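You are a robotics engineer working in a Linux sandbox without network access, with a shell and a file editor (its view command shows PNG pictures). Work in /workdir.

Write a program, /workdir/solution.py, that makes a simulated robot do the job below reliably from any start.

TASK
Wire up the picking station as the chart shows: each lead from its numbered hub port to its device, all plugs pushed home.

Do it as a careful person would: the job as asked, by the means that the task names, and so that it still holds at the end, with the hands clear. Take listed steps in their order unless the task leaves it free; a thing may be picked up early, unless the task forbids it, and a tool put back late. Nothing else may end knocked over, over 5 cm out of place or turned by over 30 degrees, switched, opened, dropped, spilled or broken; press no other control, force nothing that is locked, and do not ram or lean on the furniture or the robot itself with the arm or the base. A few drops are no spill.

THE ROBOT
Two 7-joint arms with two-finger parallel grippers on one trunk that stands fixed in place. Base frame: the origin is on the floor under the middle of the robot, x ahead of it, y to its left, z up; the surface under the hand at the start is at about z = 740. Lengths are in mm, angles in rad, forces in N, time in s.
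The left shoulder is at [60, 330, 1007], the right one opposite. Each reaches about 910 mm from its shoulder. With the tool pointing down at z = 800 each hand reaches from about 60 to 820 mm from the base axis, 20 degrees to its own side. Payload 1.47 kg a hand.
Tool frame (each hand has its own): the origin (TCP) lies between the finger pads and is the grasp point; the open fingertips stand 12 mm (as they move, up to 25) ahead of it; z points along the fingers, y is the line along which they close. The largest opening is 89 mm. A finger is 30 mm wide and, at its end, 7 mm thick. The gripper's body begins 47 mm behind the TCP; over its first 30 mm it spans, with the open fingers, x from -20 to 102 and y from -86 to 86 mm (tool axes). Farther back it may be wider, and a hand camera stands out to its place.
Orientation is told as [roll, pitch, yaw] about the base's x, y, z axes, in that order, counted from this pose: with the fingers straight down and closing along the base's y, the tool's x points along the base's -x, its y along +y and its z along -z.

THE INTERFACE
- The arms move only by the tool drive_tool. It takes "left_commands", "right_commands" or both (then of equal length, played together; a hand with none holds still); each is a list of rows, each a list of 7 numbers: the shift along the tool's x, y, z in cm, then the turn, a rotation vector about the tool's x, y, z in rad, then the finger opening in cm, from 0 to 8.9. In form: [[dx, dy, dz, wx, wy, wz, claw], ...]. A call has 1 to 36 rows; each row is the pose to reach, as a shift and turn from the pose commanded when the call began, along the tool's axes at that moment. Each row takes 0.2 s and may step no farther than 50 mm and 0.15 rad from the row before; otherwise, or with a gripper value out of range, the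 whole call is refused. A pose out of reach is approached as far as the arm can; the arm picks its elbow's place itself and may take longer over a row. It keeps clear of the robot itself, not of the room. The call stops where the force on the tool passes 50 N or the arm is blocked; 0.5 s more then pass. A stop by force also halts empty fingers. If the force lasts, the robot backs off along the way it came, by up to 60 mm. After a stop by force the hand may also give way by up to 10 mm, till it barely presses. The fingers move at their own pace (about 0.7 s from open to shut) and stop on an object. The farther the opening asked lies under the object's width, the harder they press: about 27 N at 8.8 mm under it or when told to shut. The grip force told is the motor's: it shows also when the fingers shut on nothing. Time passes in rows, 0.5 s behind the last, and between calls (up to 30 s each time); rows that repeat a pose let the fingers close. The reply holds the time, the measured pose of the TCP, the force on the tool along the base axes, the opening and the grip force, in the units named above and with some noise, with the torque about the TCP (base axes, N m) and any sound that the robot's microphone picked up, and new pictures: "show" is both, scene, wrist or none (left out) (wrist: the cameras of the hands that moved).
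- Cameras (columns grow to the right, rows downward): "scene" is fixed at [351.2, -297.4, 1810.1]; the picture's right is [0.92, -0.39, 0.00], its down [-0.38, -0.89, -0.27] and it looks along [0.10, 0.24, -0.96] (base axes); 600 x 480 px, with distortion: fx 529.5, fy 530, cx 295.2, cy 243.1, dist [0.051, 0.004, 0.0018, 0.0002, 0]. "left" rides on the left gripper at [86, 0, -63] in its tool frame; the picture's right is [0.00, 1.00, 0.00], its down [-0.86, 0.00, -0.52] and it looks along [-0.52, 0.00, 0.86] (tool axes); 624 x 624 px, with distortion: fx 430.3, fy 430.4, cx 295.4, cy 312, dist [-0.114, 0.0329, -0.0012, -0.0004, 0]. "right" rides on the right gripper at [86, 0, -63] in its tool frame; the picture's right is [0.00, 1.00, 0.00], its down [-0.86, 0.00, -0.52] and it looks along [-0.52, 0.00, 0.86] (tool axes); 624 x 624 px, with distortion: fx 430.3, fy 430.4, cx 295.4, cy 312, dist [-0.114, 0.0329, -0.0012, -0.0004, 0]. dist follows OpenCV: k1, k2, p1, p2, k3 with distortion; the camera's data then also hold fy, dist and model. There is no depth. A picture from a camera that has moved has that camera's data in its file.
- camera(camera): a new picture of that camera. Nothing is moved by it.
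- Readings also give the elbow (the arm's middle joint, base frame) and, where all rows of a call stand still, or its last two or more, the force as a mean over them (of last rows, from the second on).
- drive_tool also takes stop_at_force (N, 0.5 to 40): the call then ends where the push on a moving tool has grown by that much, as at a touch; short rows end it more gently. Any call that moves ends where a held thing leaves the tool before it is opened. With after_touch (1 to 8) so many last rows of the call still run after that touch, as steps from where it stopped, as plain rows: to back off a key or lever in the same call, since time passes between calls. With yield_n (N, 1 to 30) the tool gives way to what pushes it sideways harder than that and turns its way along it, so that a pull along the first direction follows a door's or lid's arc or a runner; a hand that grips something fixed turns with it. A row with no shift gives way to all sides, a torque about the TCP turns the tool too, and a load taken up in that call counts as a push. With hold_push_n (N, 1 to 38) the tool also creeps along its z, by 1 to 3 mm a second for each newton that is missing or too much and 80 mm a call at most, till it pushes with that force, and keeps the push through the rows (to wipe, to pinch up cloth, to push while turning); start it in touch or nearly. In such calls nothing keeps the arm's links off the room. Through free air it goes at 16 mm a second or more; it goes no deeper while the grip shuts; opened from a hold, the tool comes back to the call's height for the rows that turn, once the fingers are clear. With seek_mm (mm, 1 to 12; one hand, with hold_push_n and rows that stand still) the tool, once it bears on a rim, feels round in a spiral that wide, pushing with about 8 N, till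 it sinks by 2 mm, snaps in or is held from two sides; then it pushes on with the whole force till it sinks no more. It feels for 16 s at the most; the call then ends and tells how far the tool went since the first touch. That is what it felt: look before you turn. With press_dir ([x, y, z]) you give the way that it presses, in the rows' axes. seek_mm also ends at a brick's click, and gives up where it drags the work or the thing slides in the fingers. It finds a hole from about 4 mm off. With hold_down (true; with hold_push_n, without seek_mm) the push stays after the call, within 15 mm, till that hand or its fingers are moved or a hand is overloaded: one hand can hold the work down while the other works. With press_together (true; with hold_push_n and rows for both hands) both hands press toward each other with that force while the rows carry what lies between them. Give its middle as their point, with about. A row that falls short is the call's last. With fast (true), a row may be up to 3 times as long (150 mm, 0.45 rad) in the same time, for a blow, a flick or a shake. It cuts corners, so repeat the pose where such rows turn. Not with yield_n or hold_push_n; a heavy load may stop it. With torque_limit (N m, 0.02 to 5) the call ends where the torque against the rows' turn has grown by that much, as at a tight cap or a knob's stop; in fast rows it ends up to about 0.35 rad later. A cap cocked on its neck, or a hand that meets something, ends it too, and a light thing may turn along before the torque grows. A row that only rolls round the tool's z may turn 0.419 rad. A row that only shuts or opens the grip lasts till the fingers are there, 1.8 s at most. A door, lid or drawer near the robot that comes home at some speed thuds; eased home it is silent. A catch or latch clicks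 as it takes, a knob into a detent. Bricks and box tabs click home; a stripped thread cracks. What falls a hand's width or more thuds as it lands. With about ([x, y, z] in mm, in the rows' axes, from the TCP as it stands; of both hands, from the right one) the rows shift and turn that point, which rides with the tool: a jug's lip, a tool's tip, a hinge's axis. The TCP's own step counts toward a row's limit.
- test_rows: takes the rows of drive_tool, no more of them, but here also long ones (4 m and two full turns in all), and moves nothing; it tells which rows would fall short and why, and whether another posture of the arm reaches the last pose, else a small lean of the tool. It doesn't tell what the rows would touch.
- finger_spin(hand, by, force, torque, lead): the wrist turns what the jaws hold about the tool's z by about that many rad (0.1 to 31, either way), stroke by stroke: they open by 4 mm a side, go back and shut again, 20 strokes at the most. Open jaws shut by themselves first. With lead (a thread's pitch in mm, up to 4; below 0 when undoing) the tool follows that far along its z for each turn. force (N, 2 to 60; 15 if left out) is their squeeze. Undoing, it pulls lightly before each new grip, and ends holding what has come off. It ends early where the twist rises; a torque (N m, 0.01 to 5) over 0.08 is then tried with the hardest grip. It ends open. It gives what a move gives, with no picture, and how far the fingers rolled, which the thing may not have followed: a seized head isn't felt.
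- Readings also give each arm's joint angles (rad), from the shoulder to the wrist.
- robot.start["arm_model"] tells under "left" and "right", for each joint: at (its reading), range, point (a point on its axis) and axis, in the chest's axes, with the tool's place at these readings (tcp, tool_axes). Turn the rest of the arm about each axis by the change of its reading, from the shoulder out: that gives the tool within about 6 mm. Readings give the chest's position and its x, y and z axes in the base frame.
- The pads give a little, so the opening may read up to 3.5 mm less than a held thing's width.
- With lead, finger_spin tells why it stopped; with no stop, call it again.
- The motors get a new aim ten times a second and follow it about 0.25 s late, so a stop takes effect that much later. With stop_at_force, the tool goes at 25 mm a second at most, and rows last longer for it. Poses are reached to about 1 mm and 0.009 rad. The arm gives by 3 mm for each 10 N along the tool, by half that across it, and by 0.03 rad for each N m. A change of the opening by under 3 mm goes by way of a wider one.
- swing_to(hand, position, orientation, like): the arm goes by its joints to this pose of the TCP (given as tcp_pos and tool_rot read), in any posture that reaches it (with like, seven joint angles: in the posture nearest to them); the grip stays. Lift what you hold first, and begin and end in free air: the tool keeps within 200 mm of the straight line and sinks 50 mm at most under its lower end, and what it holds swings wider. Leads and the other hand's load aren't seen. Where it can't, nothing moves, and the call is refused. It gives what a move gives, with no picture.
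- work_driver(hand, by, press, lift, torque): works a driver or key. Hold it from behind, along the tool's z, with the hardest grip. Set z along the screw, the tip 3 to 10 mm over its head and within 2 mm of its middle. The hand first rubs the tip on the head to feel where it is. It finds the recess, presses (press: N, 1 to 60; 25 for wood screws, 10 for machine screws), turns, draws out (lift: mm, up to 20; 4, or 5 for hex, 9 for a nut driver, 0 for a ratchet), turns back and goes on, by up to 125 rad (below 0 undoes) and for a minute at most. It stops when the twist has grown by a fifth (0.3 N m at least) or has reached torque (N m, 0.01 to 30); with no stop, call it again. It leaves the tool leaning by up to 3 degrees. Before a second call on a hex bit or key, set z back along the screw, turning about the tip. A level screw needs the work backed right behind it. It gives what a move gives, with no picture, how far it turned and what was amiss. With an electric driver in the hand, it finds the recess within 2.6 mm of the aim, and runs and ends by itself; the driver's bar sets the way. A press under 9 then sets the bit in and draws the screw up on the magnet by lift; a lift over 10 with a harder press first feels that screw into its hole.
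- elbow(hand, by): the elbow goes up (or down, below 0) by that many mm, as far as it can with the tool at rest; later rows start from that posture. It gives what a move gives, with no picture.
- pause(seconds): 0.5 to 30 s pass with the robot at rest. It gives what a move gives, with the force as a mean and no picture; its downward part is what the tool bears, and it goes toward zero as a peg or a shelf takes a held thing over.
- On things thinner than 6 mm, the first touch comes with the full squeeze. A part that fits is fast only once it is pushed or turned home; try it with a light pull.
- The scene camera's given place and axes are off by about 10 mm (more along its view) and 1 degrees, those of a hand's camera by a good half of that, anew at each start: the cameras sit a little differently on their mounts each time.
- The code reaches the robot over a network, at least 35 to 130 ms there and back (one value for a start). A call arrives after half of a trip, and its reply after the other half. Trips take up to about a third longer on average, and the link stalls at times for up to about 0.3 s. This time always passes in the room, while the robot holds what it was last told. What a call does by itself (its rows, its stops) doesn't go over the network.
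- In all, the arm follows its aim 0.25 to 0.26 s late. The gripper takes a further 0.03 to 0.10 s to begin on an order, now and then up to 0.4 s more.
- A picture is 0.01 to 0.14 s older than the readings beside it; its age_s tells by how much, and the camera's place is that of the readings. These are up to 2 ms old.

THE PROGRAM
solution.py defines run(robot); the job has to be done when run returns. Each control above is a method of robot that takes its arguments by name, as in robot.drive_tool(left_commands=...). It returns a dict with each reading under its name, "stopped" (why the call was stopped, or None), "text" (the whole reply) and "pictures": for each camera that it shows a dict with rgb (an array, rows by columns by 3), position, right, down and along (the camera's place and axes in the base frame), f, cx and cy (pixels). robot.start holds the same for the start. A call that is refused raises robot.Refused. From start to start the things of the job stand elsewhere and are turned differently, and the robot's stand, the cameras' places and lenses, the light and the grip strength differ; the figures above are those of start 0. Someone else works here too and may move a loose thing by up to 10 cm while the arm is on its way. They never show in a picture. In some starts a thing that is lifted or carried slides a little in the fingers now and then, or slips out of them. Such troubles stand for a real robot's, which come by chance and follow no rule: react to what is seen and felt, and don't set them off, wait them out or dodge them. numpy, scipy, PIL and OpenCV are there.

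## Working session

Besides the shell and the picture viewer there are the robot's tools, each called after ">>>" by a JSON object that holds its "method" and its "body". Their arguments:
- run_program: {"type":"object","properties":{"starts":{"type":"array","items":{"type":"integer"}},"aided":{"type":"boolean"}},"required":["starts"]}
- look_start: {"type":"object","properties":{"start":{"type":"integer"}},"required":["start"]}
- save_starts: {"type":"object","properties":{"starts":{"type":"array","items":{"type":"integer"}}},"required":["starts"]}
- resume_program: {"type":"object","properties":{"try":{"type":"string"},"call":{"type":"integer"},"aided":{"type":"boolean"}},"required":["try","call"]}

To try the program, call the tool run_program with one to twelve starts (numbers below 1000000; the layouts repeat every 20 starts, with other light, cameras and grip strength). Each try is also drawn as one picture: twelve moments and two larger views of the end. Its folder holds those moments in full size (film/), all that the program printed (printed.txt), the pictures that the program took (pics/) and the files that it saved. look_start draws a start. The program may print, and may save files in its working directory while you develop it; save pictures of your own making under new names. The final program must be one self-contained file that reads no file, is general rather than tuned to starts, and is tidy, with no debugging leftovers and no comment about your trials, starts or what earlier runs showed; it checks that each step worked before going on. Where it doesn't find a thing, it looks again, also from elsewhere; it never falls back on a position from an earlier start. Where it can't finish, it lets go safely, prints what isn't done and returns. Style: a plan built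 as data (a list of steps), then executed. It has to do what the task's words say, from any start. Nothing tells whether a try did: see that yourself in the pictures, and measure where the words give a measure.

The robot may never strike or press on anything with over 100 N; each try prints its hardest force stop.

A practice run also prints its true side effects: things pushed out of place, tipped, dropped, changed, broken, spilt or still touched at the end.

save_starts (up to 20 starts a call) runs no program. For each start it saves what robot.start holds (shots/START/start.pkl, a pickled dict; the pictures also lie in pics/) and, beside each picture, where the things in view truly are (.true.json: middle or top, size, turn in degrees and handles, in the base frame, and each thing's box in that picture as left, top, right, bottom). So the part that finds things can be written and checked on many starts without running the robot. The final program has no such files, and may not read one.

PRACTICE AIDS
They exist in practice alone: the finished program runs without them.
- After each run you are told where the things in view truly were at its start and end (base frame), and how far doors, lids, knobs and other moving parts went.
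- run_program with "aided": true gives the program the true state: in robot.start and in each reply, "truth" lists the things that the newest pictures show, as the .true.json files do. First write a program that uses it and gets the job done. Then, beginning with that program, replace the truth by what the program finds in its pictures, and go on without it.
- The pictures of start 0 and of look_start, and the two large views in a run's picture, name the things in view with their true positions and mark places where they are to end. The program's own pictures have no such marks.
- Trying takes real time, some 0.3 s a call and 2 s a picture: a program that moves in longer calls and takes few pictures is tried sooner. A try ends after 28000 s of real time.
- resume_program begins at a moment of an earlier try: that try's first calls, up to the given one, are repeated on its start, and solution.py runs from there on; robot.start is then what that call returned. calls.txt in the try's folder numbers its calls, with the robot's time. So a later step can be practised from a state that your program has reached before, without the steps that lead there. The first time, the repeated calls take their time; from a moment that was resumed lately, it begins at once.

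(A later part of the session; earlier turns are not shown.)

View /workdir/v/scene6.png

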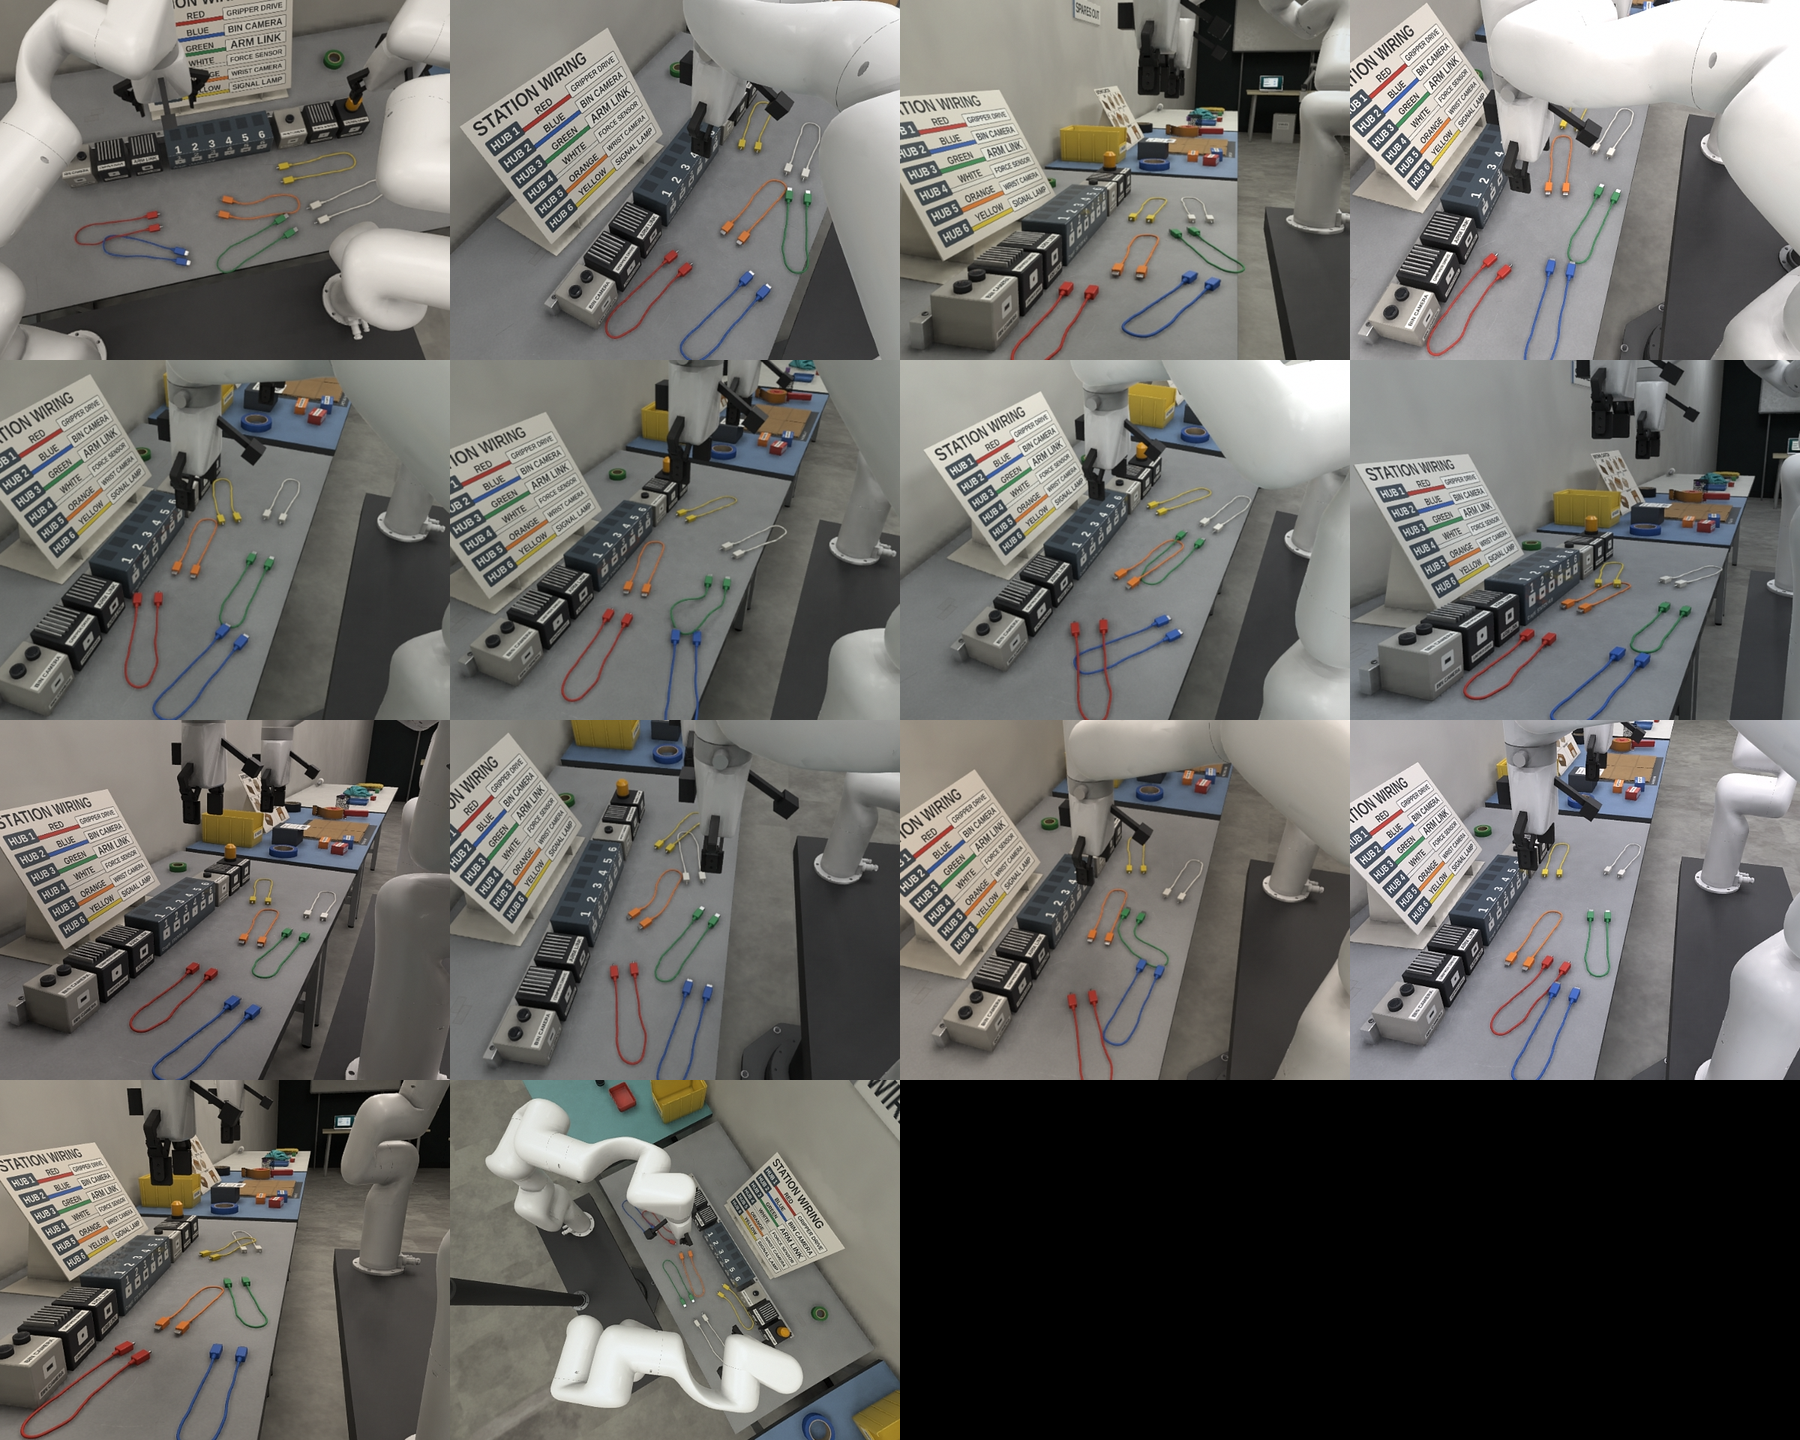

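View /workdir/v/w.png

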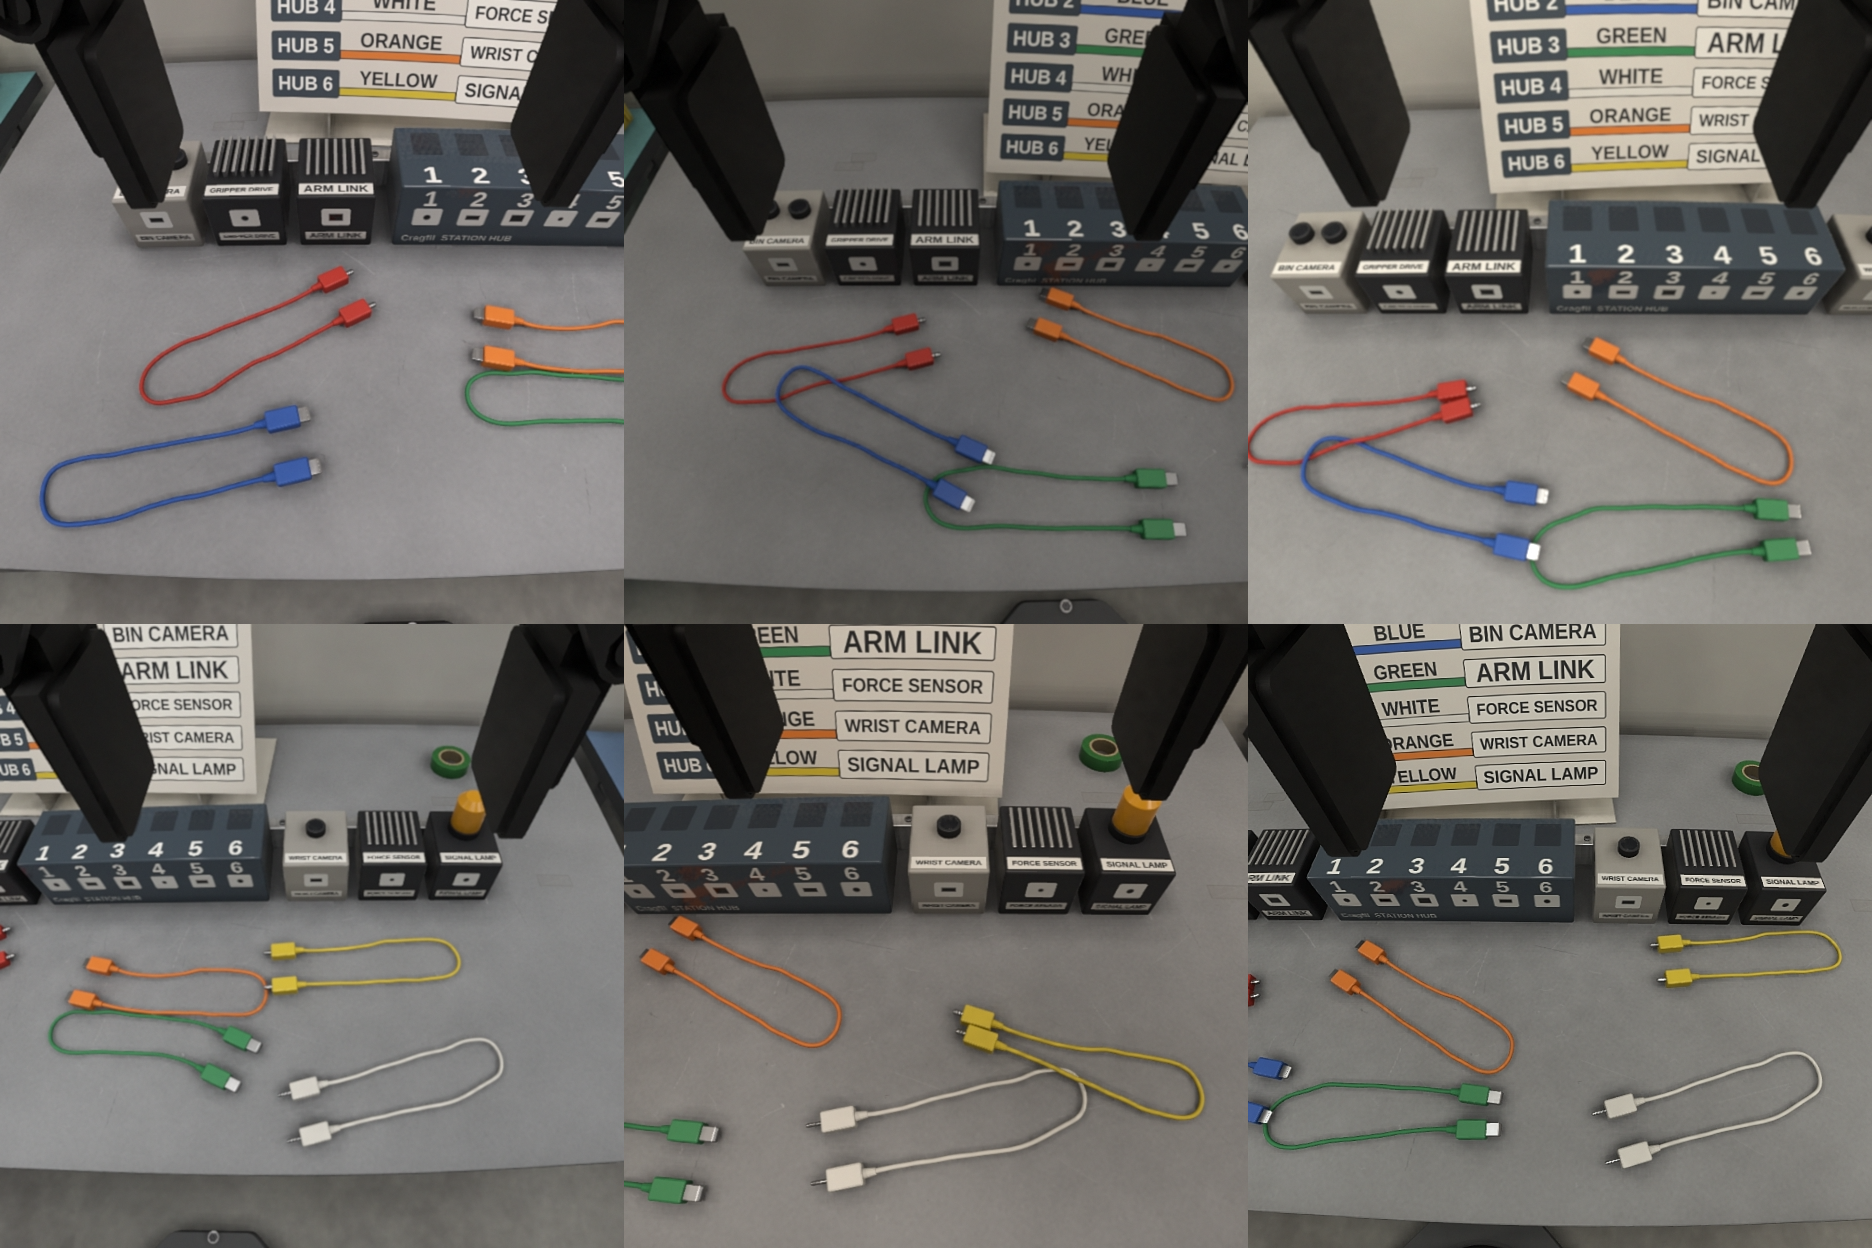

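```bash
cd /workdir; python3 -c "
import json,pickle,numpy as np
for i in range(20):
    T={}
    for c in ['scene','left','right']:
        for t in json.load(open(f'shots/{i}/pics/000_{c}.true.json'))['things']:
            T[(t['name'],tuple(t.get('centre',[])))]=t
    d=pickle.load(open(f'shots/{i}/start.pkl','rb'))
    print(i,d['left_tcp_pos'],d['right_tcp_pos'],d['left_tool_rot'],d['chest position'],'f',d['pictures']['left']['f'],d['pictures']['right']['f'], set(k[0] for k in T if 'plug' not in k[0] and 'lead' not in k[0]))
    print('    ',' | '.join('%s %d,%d,%d y%d t%d'%(k[0][:3],*k[1],t.get('yaw',999),t.get('tilt',999)) for k,t in sorted(T.items()) if 'plug' in k[0]))
"; cat shots/3/pics/000_left.true.json | head -c 1500
```

```text
0 [365.1, 141.4, 1112.0] [345.1, -185.4, 1118.0] [0.0, 0.0, 0.0] [-0.1, -0.0, 1007.0] f 430.3 430.3 set()
     blu 417,203,746 y-154 t90 | blu 457,222,746 y-154 t90 | gre 397,-10,746 y146 t90 | gre 434,-34,746 y146 t90 | ora 508,-29,746 y7 t90 | ora 552,-24,746 y7 t90 | red 571,129,746 y175 t90 | red 614,125,746 y175 t90 | whi 377,-290,746 y8 t90 | whi 421,-284,746 y8 t90
1 [435.8, 156.3, 1037.9] [416.2, -261.8, 1122.4] [0.0, 0.0, 0.0] [-0.0, 0.1, 1006.9] f 430.3 430.3 set()
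     blu 412,192,746 y-167 t90 | blu 455,202,746 y-167 t90 | gre 425,-155,746 y155 t90 | gre 465,-173,746 y155 t90 | ora 509,9,746 y-12 t90 | ora 552,0,746 y-12 t90 | red 558,138,746 y-152 t90 | red 596,158,746 y-152 t90 | whi 371,-252,746 y14 t90 | whi 414,-241,746 y14 t90
2 [375.1, 112.3, 1119.6] [378.2, -266.0, 1083.4] [0.0, 0.0, 0.0] [-0.1, 0.1, 1007.1] f 430.3 430.3 set()
     blu 333,104,746 y166 t90 | blu 375,93,746 y166 t90 | gre 348,-149,746 y-157 t90 | gre 389,-132,746 y-157 t90 | ora 516,54,746 y-13 t90 | ora 559,44,746 y-13 t90 | red 522,208,746 y-171 t90 | red 565,215,746 y-171 t90 | whi 347,-305,746 y9 t90 | whi 390,-298,746 y9 t90
3 [390.9, 248.0, 1092.4] [435.9, -155.5, 1064.4] [0.0, 0.0, 0.0] [-0.1, -0.1, 1006.8] f 430.3 430.3 set()
     blu 364,250,747 y152 t89 | blu 405,230,746 y156 t90 | gre 331,63,746 y177 t90 | gre 375,61,746 y177 t90 | ora 534,142,746 y-25 t90 | ora 574,124,746 y-25 t90 | red 499,282,746 y-164 t90 | red 541,299,746 y-163 t90 | whi 346,-73,746 y12 t90 | whi 389,-63,746 y12 t90
4 [421.5, 190.9, 1033.4] [439.6, -144.5, 1034.9] [0.0, 0.0, 0.0] [0.1, 0.0, 1007.1] f 430.3 430.3 set()
     blu 310,217,746 y-164 t90 | blu 352,228,746 y-164 t90 | gre 284,-24,746 y164 t90 | gre 326,-36,746 y164 t90 | ora 380,-6,746 y29 t90 | ora 418,15,746 y29 t90 | red 459,234,746 y-163 t90 | red 501,247,746 y-163 t90 | whi 317,-243,746 y14 t90 | whi 360,-233,746 y14 t90
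5 [386.0, 66.5, 1083.4] [338.2, -197.6, 1115.6] [0.0, 0.0, 0.0] [0.0, -0.0, 1007.1] f 430.3 430.3 set()
     blu 318,119,746 y169 t90 | blu 361,114,746 y172 t90 | gre 313,-105,746 y-178 t90 | gre 344,-104,746 y174 t90 | ora 460,59,746 y-29 t90 | ora 498,37,746 y-29 t90 | red 435,179,747 y-162 t89 | red 454,186,746 y-170 t90 | whi 293,-250,746 y15 t90 | whi 335,-239,746 y15 t90
6 [462.3, 20.5, 1120.0] [440.3, -425.0, 1058.7] [0.0, -0.002, 0.002] [-0.1, -0.1, 1006.8] f 430.3 430.3 set()
     blu 233,60,746 y158 t90 | blu 260,60,746 y153 t90 | gre 249,-234,746 y-161 t90 | gre 291,-220,746 y-161 t90 | ora 333,-74,746 y-26 t90 | ora 373,-93,746 y-26 t90 | red 335,115,747 y180 t88 | red 372,116,746 y180 t90 | whi 266,-329,746 y11 t90 | whi 310,-321,746 y11 t90
7 [384.9, 72.2, 1109.4] [373.6, -273.1, 1100.8] [0.0, 0.0, 0.0] [0.2, -0.0, 1007.1] f 430.3 430.3 set()
     blu 240,97,746 y164 t90 | blu 283,85,746 y164 t90 | gre 235,-189,746 y-164 t90 | gre 277,-177,746 y-165 t90 | ora 327,-11,746 y-10 t90 | ora 370,-18,746 y-10 t90 | red 405,127,746 y162 t90 | red 447,113,746 y162 t90 | whi 264,-264,746 y4 t90 | whi 308,-261,746 y4 t90
8 [380.8, 91.3, 1077.6] [391.1, -247.3, 1052.0] [0.0, 0.0, 0.0] [0.1, -0.0, 1007.0] f 430.3 430.3 set()
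     blu 278,63,746 y157 t90 | blu 318,45,746 y157 t90 | gre 331,-197,746 y-147 t90 | gre 368,-173,746 y-147 t90 | ora 403,44,746 y1 t90 | ora 447,45,746 y1 t90 | red 468,143,746 y179 t90 | red 512,142,746 y178 t90 | whi 301,-295,746 y12 t90 | whi 344,-286,746 y12 t90
9 [432.2, 165.8, 1065.1] [380.7, -262.5, 1070.5] [0.0, 0.0, 0.0] [0.1, 0.0, 1007.0] f 430.3 430.3 set()
     blu 370,151,746 y-177 t90 | blu 414,154,746 y-177 t90 | gre 316,-77,746 y171 t90 | gre 359,-84,746 y171 t90 | ora 441,-73,746 y12 t90 | ora 485,-65,746 y12 t90 | red 506,190,746 y155 t90 | red 546,171,746 y155 t90 | whi 358,-228,746 y-11 t90 | whi 401,-236,746 y-11 t90
10 [445.5, 125.2, 1047.4] [410.2, -214.2, 1094.3] [0.0, 0.0, 0.0] [0.2, -0.1, 1006.9] f 430.3 430.3 set()
     blu 341,175,746 y163 t90 | blu 383,162,746 y163 t90 | gre 347,-64,746 y176 t90 | gre 391,-67,746 y176 t90 | ora 499,19,746 y6 t90 | ora 543,23,746 y6 t90 | red 540,127,746 y-158 t90 | red 580,144,746 y-158 t90 | whi 359,-247,746 y-2 t90 | whi 403,-249,746 y-2 t90
11 [371.1, 125.0, 1117.0] [393.3, -243.8, 1091.5] [0.0, 0.0, 0.0] [-0.1, -0.1, 1006.9] f 430.3 430.3 set()
     blu 337,139,746 y-161 t90 | blu 379,153,746 y-161 t90 | gre 331,-52,746 y-169 t90 | gre 374,-43,746 y-169 t90 | ora 497,46,746 y12 t90 | ora 540,56,746 y12 t90 | red 492,152,746 y-175 t90 | red 535,156,746 y-175 t90 | whi 339,-178,746 y-31 t90 | whi 377,-200,746 y-31 t90
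12 [460.9, 40.9, 1026.9] [359.0, -292.0, 1086.3] [0.0, 0.0, 0.002] [0.1, 0.1, 1007.0] f 430.3 430.3 set()
     blu 285,114,746 y144 t90 | blu 320,87,746 y142 t90 | gre 322,-211,746 y169 t90 | gre 378,-224,747 y167 t90 | ora 421,2,747 y-20 t88 | ora 461,-14,746 y-23 t90 | red 425,151,747 y-152 t87 | red 476,183,747 y-146 t87 | whi 296,-296,746 y-17 t90 | whi 338,-309,746 y-17 t90
13 [378.9, 97.8, 1104.9] [396.7, -237.9, 1055.7] [0.0, 0.0, 0.0] [-0.0, -0.3, 1006.9] f 430.3 430.3 set()
     blu 303,159,746 y171 t90 | blu 347,152,746 y171 t90 | gre 273,-85,746 y173 t90 | gre 317,-91,746 y173 t90 | ora 468,-24,746 y-14 t90 | ora 511,-34,746 y-13 t90 | red 475,141,746 y179 t90 | red 519,141,746 y179 t90 | whi 313,-258,746 y-25 t90 | whi 353,-277,746 y-25 t90
14 [442.8, 135.3, 1062.9] [415.0, -204.9, 1030.1] [0.0, 0.0, 0.0] [0.0, -0.1, 1007.0] f 430.3 430.3 set()
     blu 293,253,746 y167 t90 | blu 335,243,746 y167 t90 | gre 279,-74,746 y173 t90 | gre 323,-79,746 y173 t90 | ora 364,-9,746 y6 t90 | ora 407,-4,746 y6 t90 | red 411,171,746 y174 t90 | red 454,167,746 y174 t90 | whi 260,-210,746 y0 t90 | whi 304,-210,746 y0 t90
15 [382.4, 84.5, 1113.7] [467.4, -315.7, 1039.6] [0.0, 0.0, 0.0] [0.0, 0.0, 1007.0] f 430.3 430.3 set()
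     blu 369,125,746 y172 t90 | blu 413,119,746 y172 t90 | gre 376,-79,746 y157 t90 | gre 417,-97,746 y157 t90 | ora 539,-45,746 y-37 t90 | ora 574,-72,746 y-37 t90 | red 536,91,746 y-161 t90 | red 578,106,746 y-161 t90 | whi 423,-230,746 y15 t90 | whi 466,-219,746 y14 t90
16 [480.0, 106.9, 1018.6] [391.0, -247.2, 1111.7] [0.0, 0.0, 0.0] [-0.2, 0.1, 1007.0] f 430.3 430.3 set()
     blu 338,92,746 y173 t90 | blu 381,86,746 y173 t90 | gre 424,-77,746 y174 t90 | gre 468,-82,746 y174 t90 | ora 480,22,746 y4 t90 | ora 524,25,746 y4 t90 | red 457,203,746 y-150 t90 | red 495,225,746 y-150 t90 | whi 338,-191,746 y-11 t90 | whi 381,-199,746 y-11 t90
17 [434.7, 158.6, 1054.3] [407.7, -219.0, 1079.0] [0.0, 0.0, 0.0] [-0.0, 0.0, 1006.9] f 430.3 430.3 set()
     blu 360,196,746 y175 t90 | blu 403,193,746 y175 t90 | gre 340,-82,746 y-170 t90 | gre 383,-74,746 y-170 t90 | ora 481,130,746 y-7 t90 | ora 525,125,746 y-7 t90 | red 399,126,746 y168 t90 | red 442,117,746 y168 t90 | whi 338,-300,746 y-12 t90 | whi 381,-309,746 y-12 t90
18 [446.4, 121.2, 1045.7] [454.7, -380.1, 1063.4] [0.0, 0.0, 0.0] [-0.1, 0.2, 1007.1] f 430.3 430.3 set()
     blu 336,144,746 y179 t90 | blu 380,144,746 y179 t90 | gre 379,-163,746 y-159 t90 | gre 420,-148,746 y-159 t90 | ora 461,76,746 y-11 t90 | ora 504,67,746 y-11 t90 | red 501,184,746 y152 t90 | red 540,164,746 y152 t90 | whi 381,-407,746 y20 t90 | whi 422,-392,746 y20 t90
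19 [391.3, -17.3, 1102.6] [385.0, -451.8, 1075.5] [0.0, 0.0, 0.0] [0.1, 0.1, 1006.9] f 430.3 430.3 set()
     blu 314,130,746 y-169 t90 | blu 357,139,746 y-169 t90 | gre 308,-237,746 y179 t90 | gre 352,-238,746 y179 t90 | ora 408,-45,746 y-15 t90 | ora 451,-57,746 y-15 t90 | red 404,36,746 y-144 t90 | red 439,62,746 y-144 t90 | whi 318,-346,746 y4 t90 | whi 362,-342,746 y4 t90
{"time_s": 0.0, "things": [{"name": "blue lead", "centre": [436.0, 347.0, 744.0], "corners": [[374.0, 268.0, 747.0], [414.0, 249.0, 746.0], [487.0, 410.0, 748.0], [453.0, 425.0, 746.0]], "top_z": 748.0, "box": [300, 141, 473, 259]}, {"name": "blue plug", "centre": [364.0, 250.0, 747.0], "size": [17.0, 13.0, 47.0], "yaw": 152.0, "tilt": 89, "foot_top_z": [740.0, 754.0], "box": [272, 111, 323, 145]}, {"name": "blue plug", "centre": [405.0, 230.0, 746.0], "size": [17.0, 13.0, 47.0], "yaw": 156.0, "tilt": 90, "foot_top_z": [740.0, 753.0], "box": [252, 159, 301, 190]}, {"name": "red lead", "centre": [489.0, 405.0, 742.0], "corners": [[452.0, 478.0, 742.0], [493.0, 303.0, 746.0], [534.0, 320.0, 746.0], [483.0, 486.0, 742.0]], "top_z": 746.0, "box": [350, 217, 527, 296]}, {"name": "red plug", "centre": [499.0, 282.0, 746.0], "size": [17.0, 13.0, 48.0], "yaw": -164.0, "tilt": 90, "foot_top_z": [740.0, 753.0], "box": [307, 253, 351, 277]}, {"name": "red plug", "centre": [541.0, 299.0, 746.0], "size": [17.0, 13.0, 48.0], "yaw": -163.0, "tilt": 90, "foot_top_z": [740.0, 753.0], "box": [322, 288, 364, 311]}, {"name": "green lead", "centre": [360.0, 182.0, 742.0], "corners": [[332.0, 86.0, 746.0], [376.0, 84.0, 746.0], [376.0, 265.0, 742.0], [344.0, 263.0, 742.0]], "top_z": 746.0, "box": [114, 89, 325, 162]}, {"name": "green plug", "centre": [331.0, 63.0, 746.0], "size": [17.0, 13.0, 51.0], "yaw": 177.0, "tilt":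 90, "foot_top_z": [740.0, 753.0], "box": [59, 82, 119, 107]}, {"name": "green
```

```bash
cd /workdir; mkdir -p dev; cat > dev/cam.py <<'E'
import numpy as np, cv2, json, pickle
from PIL import Image
def load(path):
    p=json.load(open(path.replace('.png','.json')))
    p={k:(np.array(v,float) if isinstance(v,list) else v) for k,v in p.items()}
    p['rgb']=np.array(Image.open(path).convert('RGB'))
    return p
def K(p): return np.array([[p['f'],0,p['cx']],[0,p['fy'],p['cy']],[0,0,1]])
def Rm(p): return np.stack([p['right'],p['down'],p['along']],1)
def ray(p,uv):
    n=cv2.undistortPointsIter(np.array(uv,float).reshape(-1,1,2),K(p),p['dist'],None,None,(3,50,1e-9)).reshape(-1,2)
    d=np.c_[n,np.ones(len(n))]@Rm(p).T
    return d/np.linalg.norm(d,axis=1)[:,None]
def proj(p,X):
    Xc=(np.array(X,float).reshape(-1,3)-p['position'])@Rm(p)
    return cv2.projectPoints(Xc,np.zeros(3),np.zeros(3),K(p),p['dist'])[0].reshape(-1,2)
def tri(obs):
    A=np.zeros((3,3));b=np.zeros(3)
    for p,uv in obs:
        d=ray(p,uv)[0];M=np.eye(3)-np.outer(d,d);A+=M;b+=M@p['position']
    return np.linalg.solve(A,b)
def onz(p,uv,z):
    d=ray(p,uv);return p['position']+d*((z-p['position'][2])/d[:,2])[:,None]
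E
cd dev; python3 -c "
from cam import *
L=load('../shots/0/pics/000_left.png');R=load('../shots/0/pics/000_right.png')
for a,b in [((49,400),(311,413)),((84,400),(348,413)),((121,400),(384,412)),((157,401),(420,411)),((194,401),(455,411))]: print(tri([(L,a),(R,b)]))
print(onz(L,[(231,402),(305,401),(378,399),(447,397)],775))
print(onz(R,[(239,413),(168,413),(98,413)],775))
"
```

```text
[ 639.45359342 -164.77920042  791.68712181]
[ 638.85335388 -118.82675417  791.71888185]
[640.67337572 -73.05219991 788.54712101]
[640.08784801 -27.40869631 789.05141666]
[640.64070541  18.08590473 788.62513956]
[[651.22326265  60.85157712 775.        ]
 [649.21485071 153.15930284 775.        ]
 [646.56565948 244.04016254 775.        ]
 [644.76772933 331.47314932 775.        ]]
[[ 658.14943911 -257.41467495  775.        ]
 [ 659.60437439 -351.13666535  775.        ]
 [ 662.18648436 -447.02954088  775.        ]]
```

```bash
cd /workdir; cat > dev/base.py <<'E'
import numpy as np, cv2, pickle, time
from scipy.spatial.transform import Rotation as Rot
R0=np.diag([-1.,1.,-1.])
def rot(roll=0,pitch=0,yaw=0): return Rot.from_euler('xyz',[roll,pitch,yaw]).as_matrix()@R0
LOG=[]
class Arm:
    def __init__(s,robot,side):
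        s.r=robot;s.side=side;s.read(robot.start);s.p=s.mp.copy();s.R=s.mR.copy();s.claw=min(s.width,89)
    def read(s,rep):
        s.rep=rep
        s.mp=np.array(rep[s.side+'_tcp_pos']);s.mR=rot(*rep[s.side+'_tool_rot']);s.width=rep[s.side+'_width'];s.force=np.array(rep[s.side+'_force'])
    def go(s,p=None,R=None,claw=None,step=40,hold=0,show='none',**kw):
        p=s.p if p is None else np.array(p,float);R=s.R if R is None else R
        claw=s.claw if claw is None else claw
        d=s.R.T@(p-s.p);w=Rot.from_matrix(s.R.T@R).as_rotvec()
        n=int(max(1,np.ceil(np.linalg.norm(d)/step),np.ceil(np.linalg.norm(w)/0.14)))
        rows=[[*(d*k/n/10),*(w*k/n),claw/10] for k in list(range(1,n+1))+[n]*hold]
        rep=s.r.drive_tool(**{s.side+'_commands':[[float(x) for x in r] for r in rows]},show=show,**kw)
        s.read(rep);s.claw=claw
        if rep['stopped']: s.p=s.mp.copy();s.R=s.mR.copy();print('STOP',rep['stopped'])
        else: s.p=p.copy();s.R=R
        LOG.append(rep)
        return rep
def dump(): pickle.dump(LOG,open('log.pkl','wb'))
E
cat dev/base.py > solution.py; cat >> solution.py <<'E'
def run(robot):
    t=time.time()
    L=Arm(robot,'left');Rr=Arm(robot,'right')
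    Rr.go([345,-330,1050])
    print(L.go([520,20,860],rot(),show='wrist',hold=2)['text'])
    L.go([580,20,800],rot(),show='wrist',hold=2)
    L.go([580,20,800],rot(),claw=17,show='wrist',hold=2)
    L.go([560,20,820],rot(0,-0.3,0),claw=89,show='wrist',hold=2)
    L.go([580,-120,800],rot(),show='wrist',hold=2)
    L.go([580,200,800],rot(),show='wrist',hold=2)
    L.go([580,300,800],rot(),show='wrist',hold=2)
    # plugs
    for (x,y,yaw) in [(437,212,-64),(415,-22,-124),(592,127,-95),(530,-26,97)]:
        L.go([L.p[0],L.p[1],830])
        L.go([x,y,830],rot(0,0,np.radians(yaw)))
        r=L.go([x,y,790],show='wrist',hold=2)
        print(r['text'])
    L.go([L.p[0],L.p[1],900])
    dump()
E
```

```text
(no output)
```

>>> {"method": "run_program", "body": {"starts": [0]}}

```text
start 0: the program ran to its end; ended at 29 s after 21 calls; force stops 0; side effects: none; picture: runs/002_start0/film.png
truly, at the start (base frame, mm): blue lead middle [386.0, 320.0, 742.0]; blue plug middle [417.0, 203.0, 746.0], turned -154.0 degrees; blue plug middle [457.0, 222.0, 746.0], turned -154.0 degrees; red lead middle [604.0, 245.0, 742.0]; red plug middle [571.0, 129.0, 746.0], turned 175.0 degrees; red plug middle [614.0, 125.0, 746.0], turned 175.0 degrees; green lead middle [483.0, 78.0, 742.0]; green plug middle [397.0, -10.0, 746.0], turned 146.0 degrees; green plug middle [434.0, -34.0, 746.0], turned 146.0 degrees; orange lead middle [530.0, -129.0, 742.0]; orange plug middle [508.0, -29.0, 746.0], turned 7.0 degrees; orange plug middle [552.0, -24.0, 746.0], turned 7.0 degrees; white lead middle [416.0, -407.0, 742.0]; white plug middle [377.0, -290.0, 746.0], turned 8.0 degrees; white plug middle [421.0, -284.0, 746.0], turned 8.0 degrees; yellow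 lead middle [584.0, -311.0, 742.0]
truly, at the end (base frame, mm): blue lead middle [386.0, 320.0, 742.0]; blue plug middle [417.0, 203.0, 746.0], turned -154.0 degrees; blue plug middle [457.0, 222.0, 746.0], turned -154.0 degrees; red lead middle [604.0, 245.0, 742.0]; red plug middle [571.0, 129.0, 746.0], turned 175.0 degrees; red plug middle [614.0, 125.0, 746.0], turned 175.0 degrees; green lead middle [483.0, 78.0, 742.0]; green plug middle [397.0, -10.0, 746.0], turned 146.0 degrees; green plug middle [434.0, -34.0, 746.0], turned 146.0 degrees; orange lead middle [530.0, -129.0, 742.0]; orange plug middle [508.0, -29.0, 746.0], turned 7.0 degrees; orange plug middle [552.0, -24.0, 746.0], turned 7.0 degrees; white lead middle [416.0, -407.0, 742.0]; white plug middle [377.0, -290.0, 746.0], turned 8.0 degrees; white plug middle [421.0, -284.0, 746.0], turned 8.0 degrees; yellow lead middle [584.0, -311.0, 742.0]
nt angles: [-1.052, 1.735, 1.791, 2.358, -1.532, 1.845, -3.06]
left_elbow: [250.2, 556.4, 971.5]
left hand out of reach, approached as far as the arm can: row 1 (row 1: joint 7 at its end (1 is at the shoulder); short by 28.0 mm and 0.017 rad)
right_tcp_pos: [345.0, -329.5, 1049.2]
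right_tool_rot: [0.0, 0.0, 0.0]
right_force: [0.4, 0.2, -0.3]
right_wrist_torque: [0.01, 0.02, 0.0]
right_width: 88.9
right_grasp_force: 0.1
right_joint angles: [0.918, -0.88, -0.597, 2.36, -0.449, 1.567, -2.63]
right_elbow: [-38.5, -505.6, 1227.2]
left joints allow a turn about the tool's z of: [0.0, -6.109]
chest position: [-0.1, -0.0, 1007.0]
chest axes: [[1.0, 0.0, 0.0], [0.0, 1.0, 0.0], [0.0, 0.0, 1.0]]
time_s: 25.1
left_tcp_pos: [414.9, 398.6, 850.4]
left_tool_rot: [-0.005, 0.007, -0.731]
left_force: [-0.6, -0.5, 0.7]
left_wrist_torque: [-0.01, 0.01, -0.01]
left_width: 89.0
left_grasp_force: 0.1
left_joint angles: [-1.515, 2.068, 2.03, 2.445, -1.574, 2.241, -3.061]
left_elbow: [120.8, 594.7, 885.9]
left hand out of reach, approached as far as the arm can: row 1 (row 1: joint 2, 7 at its end (1 is at the shoulder); short by 30.0 mm and 0.0 rad)
right_tcp_pos: [344.9, -329.5, 1049.2]
right_tool_rot: [0.0, 0.0, 0.0]
right_force: [-0.4, 0.6, 0.3]
right_wrist_torque: [-0.02, -0.02, -0.03]
right_width: 88.9
right_grasp_force: 0.1
right_joint angles: [0.918, -0.88, -0.597, 2.36, -0.449, 1.567, -2.63]
right_elbow: [-38.5, -505.6, 1227.2]
left joints allow a turn about the tool's z of: [0.0, -6.109]
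chest position: [-0.1, -0.0, 1007.0]
chest axes: [[1.0, 0.0, 0.0], [0.0, 1.0, 0.0], [0.0, 0.0, 1.0]]
time_s: 27.5
left_tcp_pos: [416.7, 393.1, 881.5]
left_tool_rot: [-0.005, 0.018, -0.793]
left_force: [0.4, 1.0, 0.2]
left_wrist_torque: [0.02, 0.02, 0.02]
left_width: 89.0
left_grasp_force: 0.1
left_joint angles: [-1.395, 2.053, 2.152, 2.391, -1.508, 2.325, -3.058]
left_elbow: [151.1, 591.9, 896.8]
left hand out of reach, approached as far as the arm can: row 1 (row 1: joint 2, 7 at its end (1 is at the shoulder); short by 31.0 mm and 0.0 rad)
right_tcp_pos: [345.0, -329.5, 1049.2]
right_tool_rot: [0.0, 0.0, 0.0]
right_force: [-0.3, -0.3, -0.3]
right_wrist_torque: [0.0, 0.01, 0.01]
right_width: 88.9
right_grasp_force: 0.1
right_joint angles: [0.918, -0.88, -0.597, 2.36, -0.449, 1.567, -2.63]
right_elbow: [-38.5, -505.6, 1227.2]
left joints allow a turn about the tool's z of: [0.0, -6.109]
chest position: [-0.1, -0.0, 1007.0]
chest axes: [[1.0, 0.0, 0.0], [0.0, 1.0, 0.0], [0.0, 0.0, 1.0]]
```

```bash
cd /workdir; ls runs/002_start0 runs/002_start0/pics; cat runs/002_start0/calls.txt | cut -c1-200; head -30 runs/002_start0/printed.txt
```

```text
runs/002_start0:
calls.txt
film
film.png
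log.pkl
pics
printed.txt
solution.py

runs/002_start0/pics:
000_left.json
000_left.png
000_right.json
000_right.png
000_scene.json
000_scene.png
002_left.json
002_left.png
003_left.json
003_left.png
005_left.json
005_left.png
006_left.json
006_left.png
007_left.json
007_left.png
009_left.json
009_left.png
010_left.json
010_left.png
014_left.json
014_left.png
018_left.json
018_left.png
021_left.json
021_left.png
025_left.json
025_left.png
1 1.4 s drive_tool
2 4.0 s drive_tool
3 5.6 s drive_tool
4 7.3 s drive_tool
5 8.9 s drive_tool
6 10.7 s drive_tool
7 13.3 s drive_tool
8 14.9 s drive_tool
9 15.8 s drive_tool
10 18.1 s drive_tool
11 19.3 s drive_tool
12 20.1 s drive_tool
13 20.9 s drive_tool
14 21.6 s drive_tool
15 22.6 s drive_tool
16 24.4 s drive_tool
17 25.1 s drive_tool
18 25.9 s drive_tool
19 26.7 s drive_tool
20 27.5 s drive_tool
21 28.8 s drive_tool
time_s: 4.0
left_tcp_pos: [519.4, 20.2, 859.2]
left_tool_rot: [0.0, 0.0, 0.0]
left_force: [-0.1, 0.2, 0.7]
left_mean force: [0.79, -0.73, -0.35]
left_wrist_torque: [0.0, -0.01, 0.01]
left_width: 88.9
left_grasp_force: 0.1
left_joint angles: [0.984, 0.431, -0.442, 1.838, 0.225, 0.922, -2.7]
left_elbow: [164.9, 205.0, 1253.2]
right_tcp_pos: [344.6, -329.8, 1049.4]
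right_tool_rot: [0.0, 0.0, 0.0]
right_force: [1.3, -0.2, -0.5]
right_mean force: [0.19, -0.08, 0.16]
right_wrist_torque: [0.03, 0.02, -0.02]
right_width: 88.9
right_grasp_force: 0.1
right_joint angles: [0.918, -0.88, -0.597, 2.36, -0.449, 1.569, -2.63]
right_elbow: [-38.5, -505.6, 1227.2]
left joints allow a turn about the tool's z of: [0.349, -6.283]
chest position: [-0.1, -0.0, 1007.0]
chest axes: [[1.0, 0.0, 0.0], [0.0, 1.0, 0.0], [0.0, 0.0, 1.0]]
time_s: 19.3
left_tcp_pos: [437.4, 211.5, 790.1]
left_tool_rot: [-0.005, 0.002, -1.115]
left_force: [-0.7, 0.3, -0.3]
left_mean force: [0.56, 0.02, -0.45]
left_wrist_torque: [-0.02, 0.02, 0.01]
left_width: 89.0
left_grasp_force: 0.0
```

View /workdir/runs/002_start0/film.png

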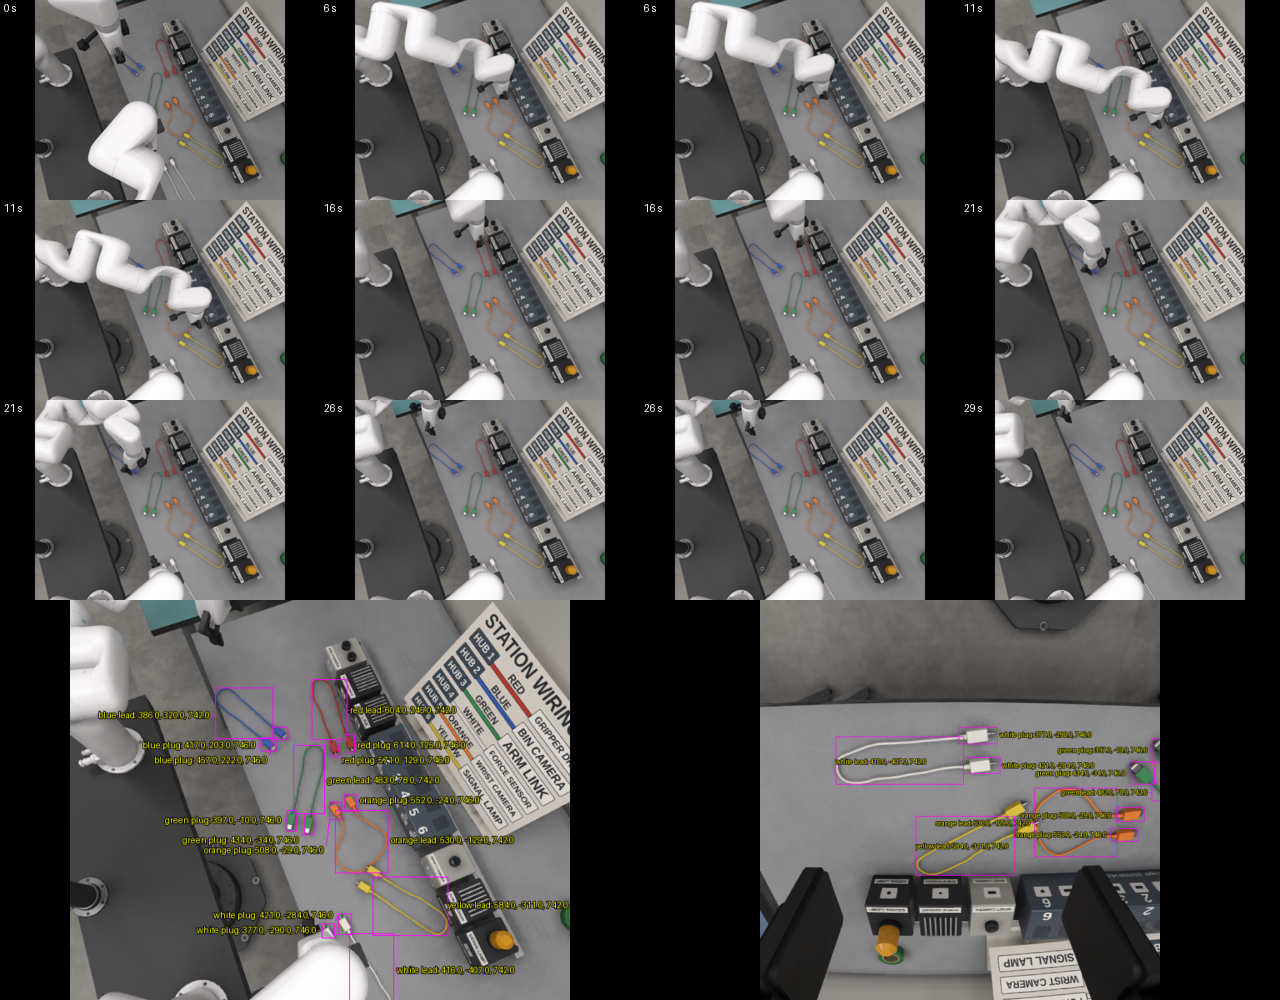

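```bash
cd /workdir; cat > dev/mont.py <<'E'
import sys
from PIL import Image, ImageDraw
def mont(ims,out,cols=3,labels=None):
    w,h=ims[0].size
    rows=(len(ims)+cols-1)//cols
    M=Image.new('RGB',(w*cols,h*rows))
    for k,im in enumerate(ims):
        M.paste(im,(k%cols*w,k//cols*h))
        if labels: ImageDraw.Draw(M).text((k%cols*w+3,k//cols*h+3),str(labels[k]),fill=(255,255,0))
    M.save(out)
if __name__=='__main__':
    out,cols,size=sys.argv[1],int(sys.argv[2]),int(sys.argv[3])
    ims=[]
    for f in sys.argv[4:]:
        im=Image.open(f).convert('RGB')
        if im.size[0]==im.size[1]: im=im.rotate(180)
        ims.append(im.resize((size,size*im.size[1]//im.size[0]),Image.LANCZOS))
    mont(ims,out,cols,[f.split('/')[-1] for f in sys.argv[4:]])
E
cd runs/002_start0/pics; python3 ../../../dev/mont.py /workdir/v/a.png 3 624 002_left.png 003_left.png 005_left.png 007_left.png 010_left.png 014_left.png
```

```text
(no output)
```

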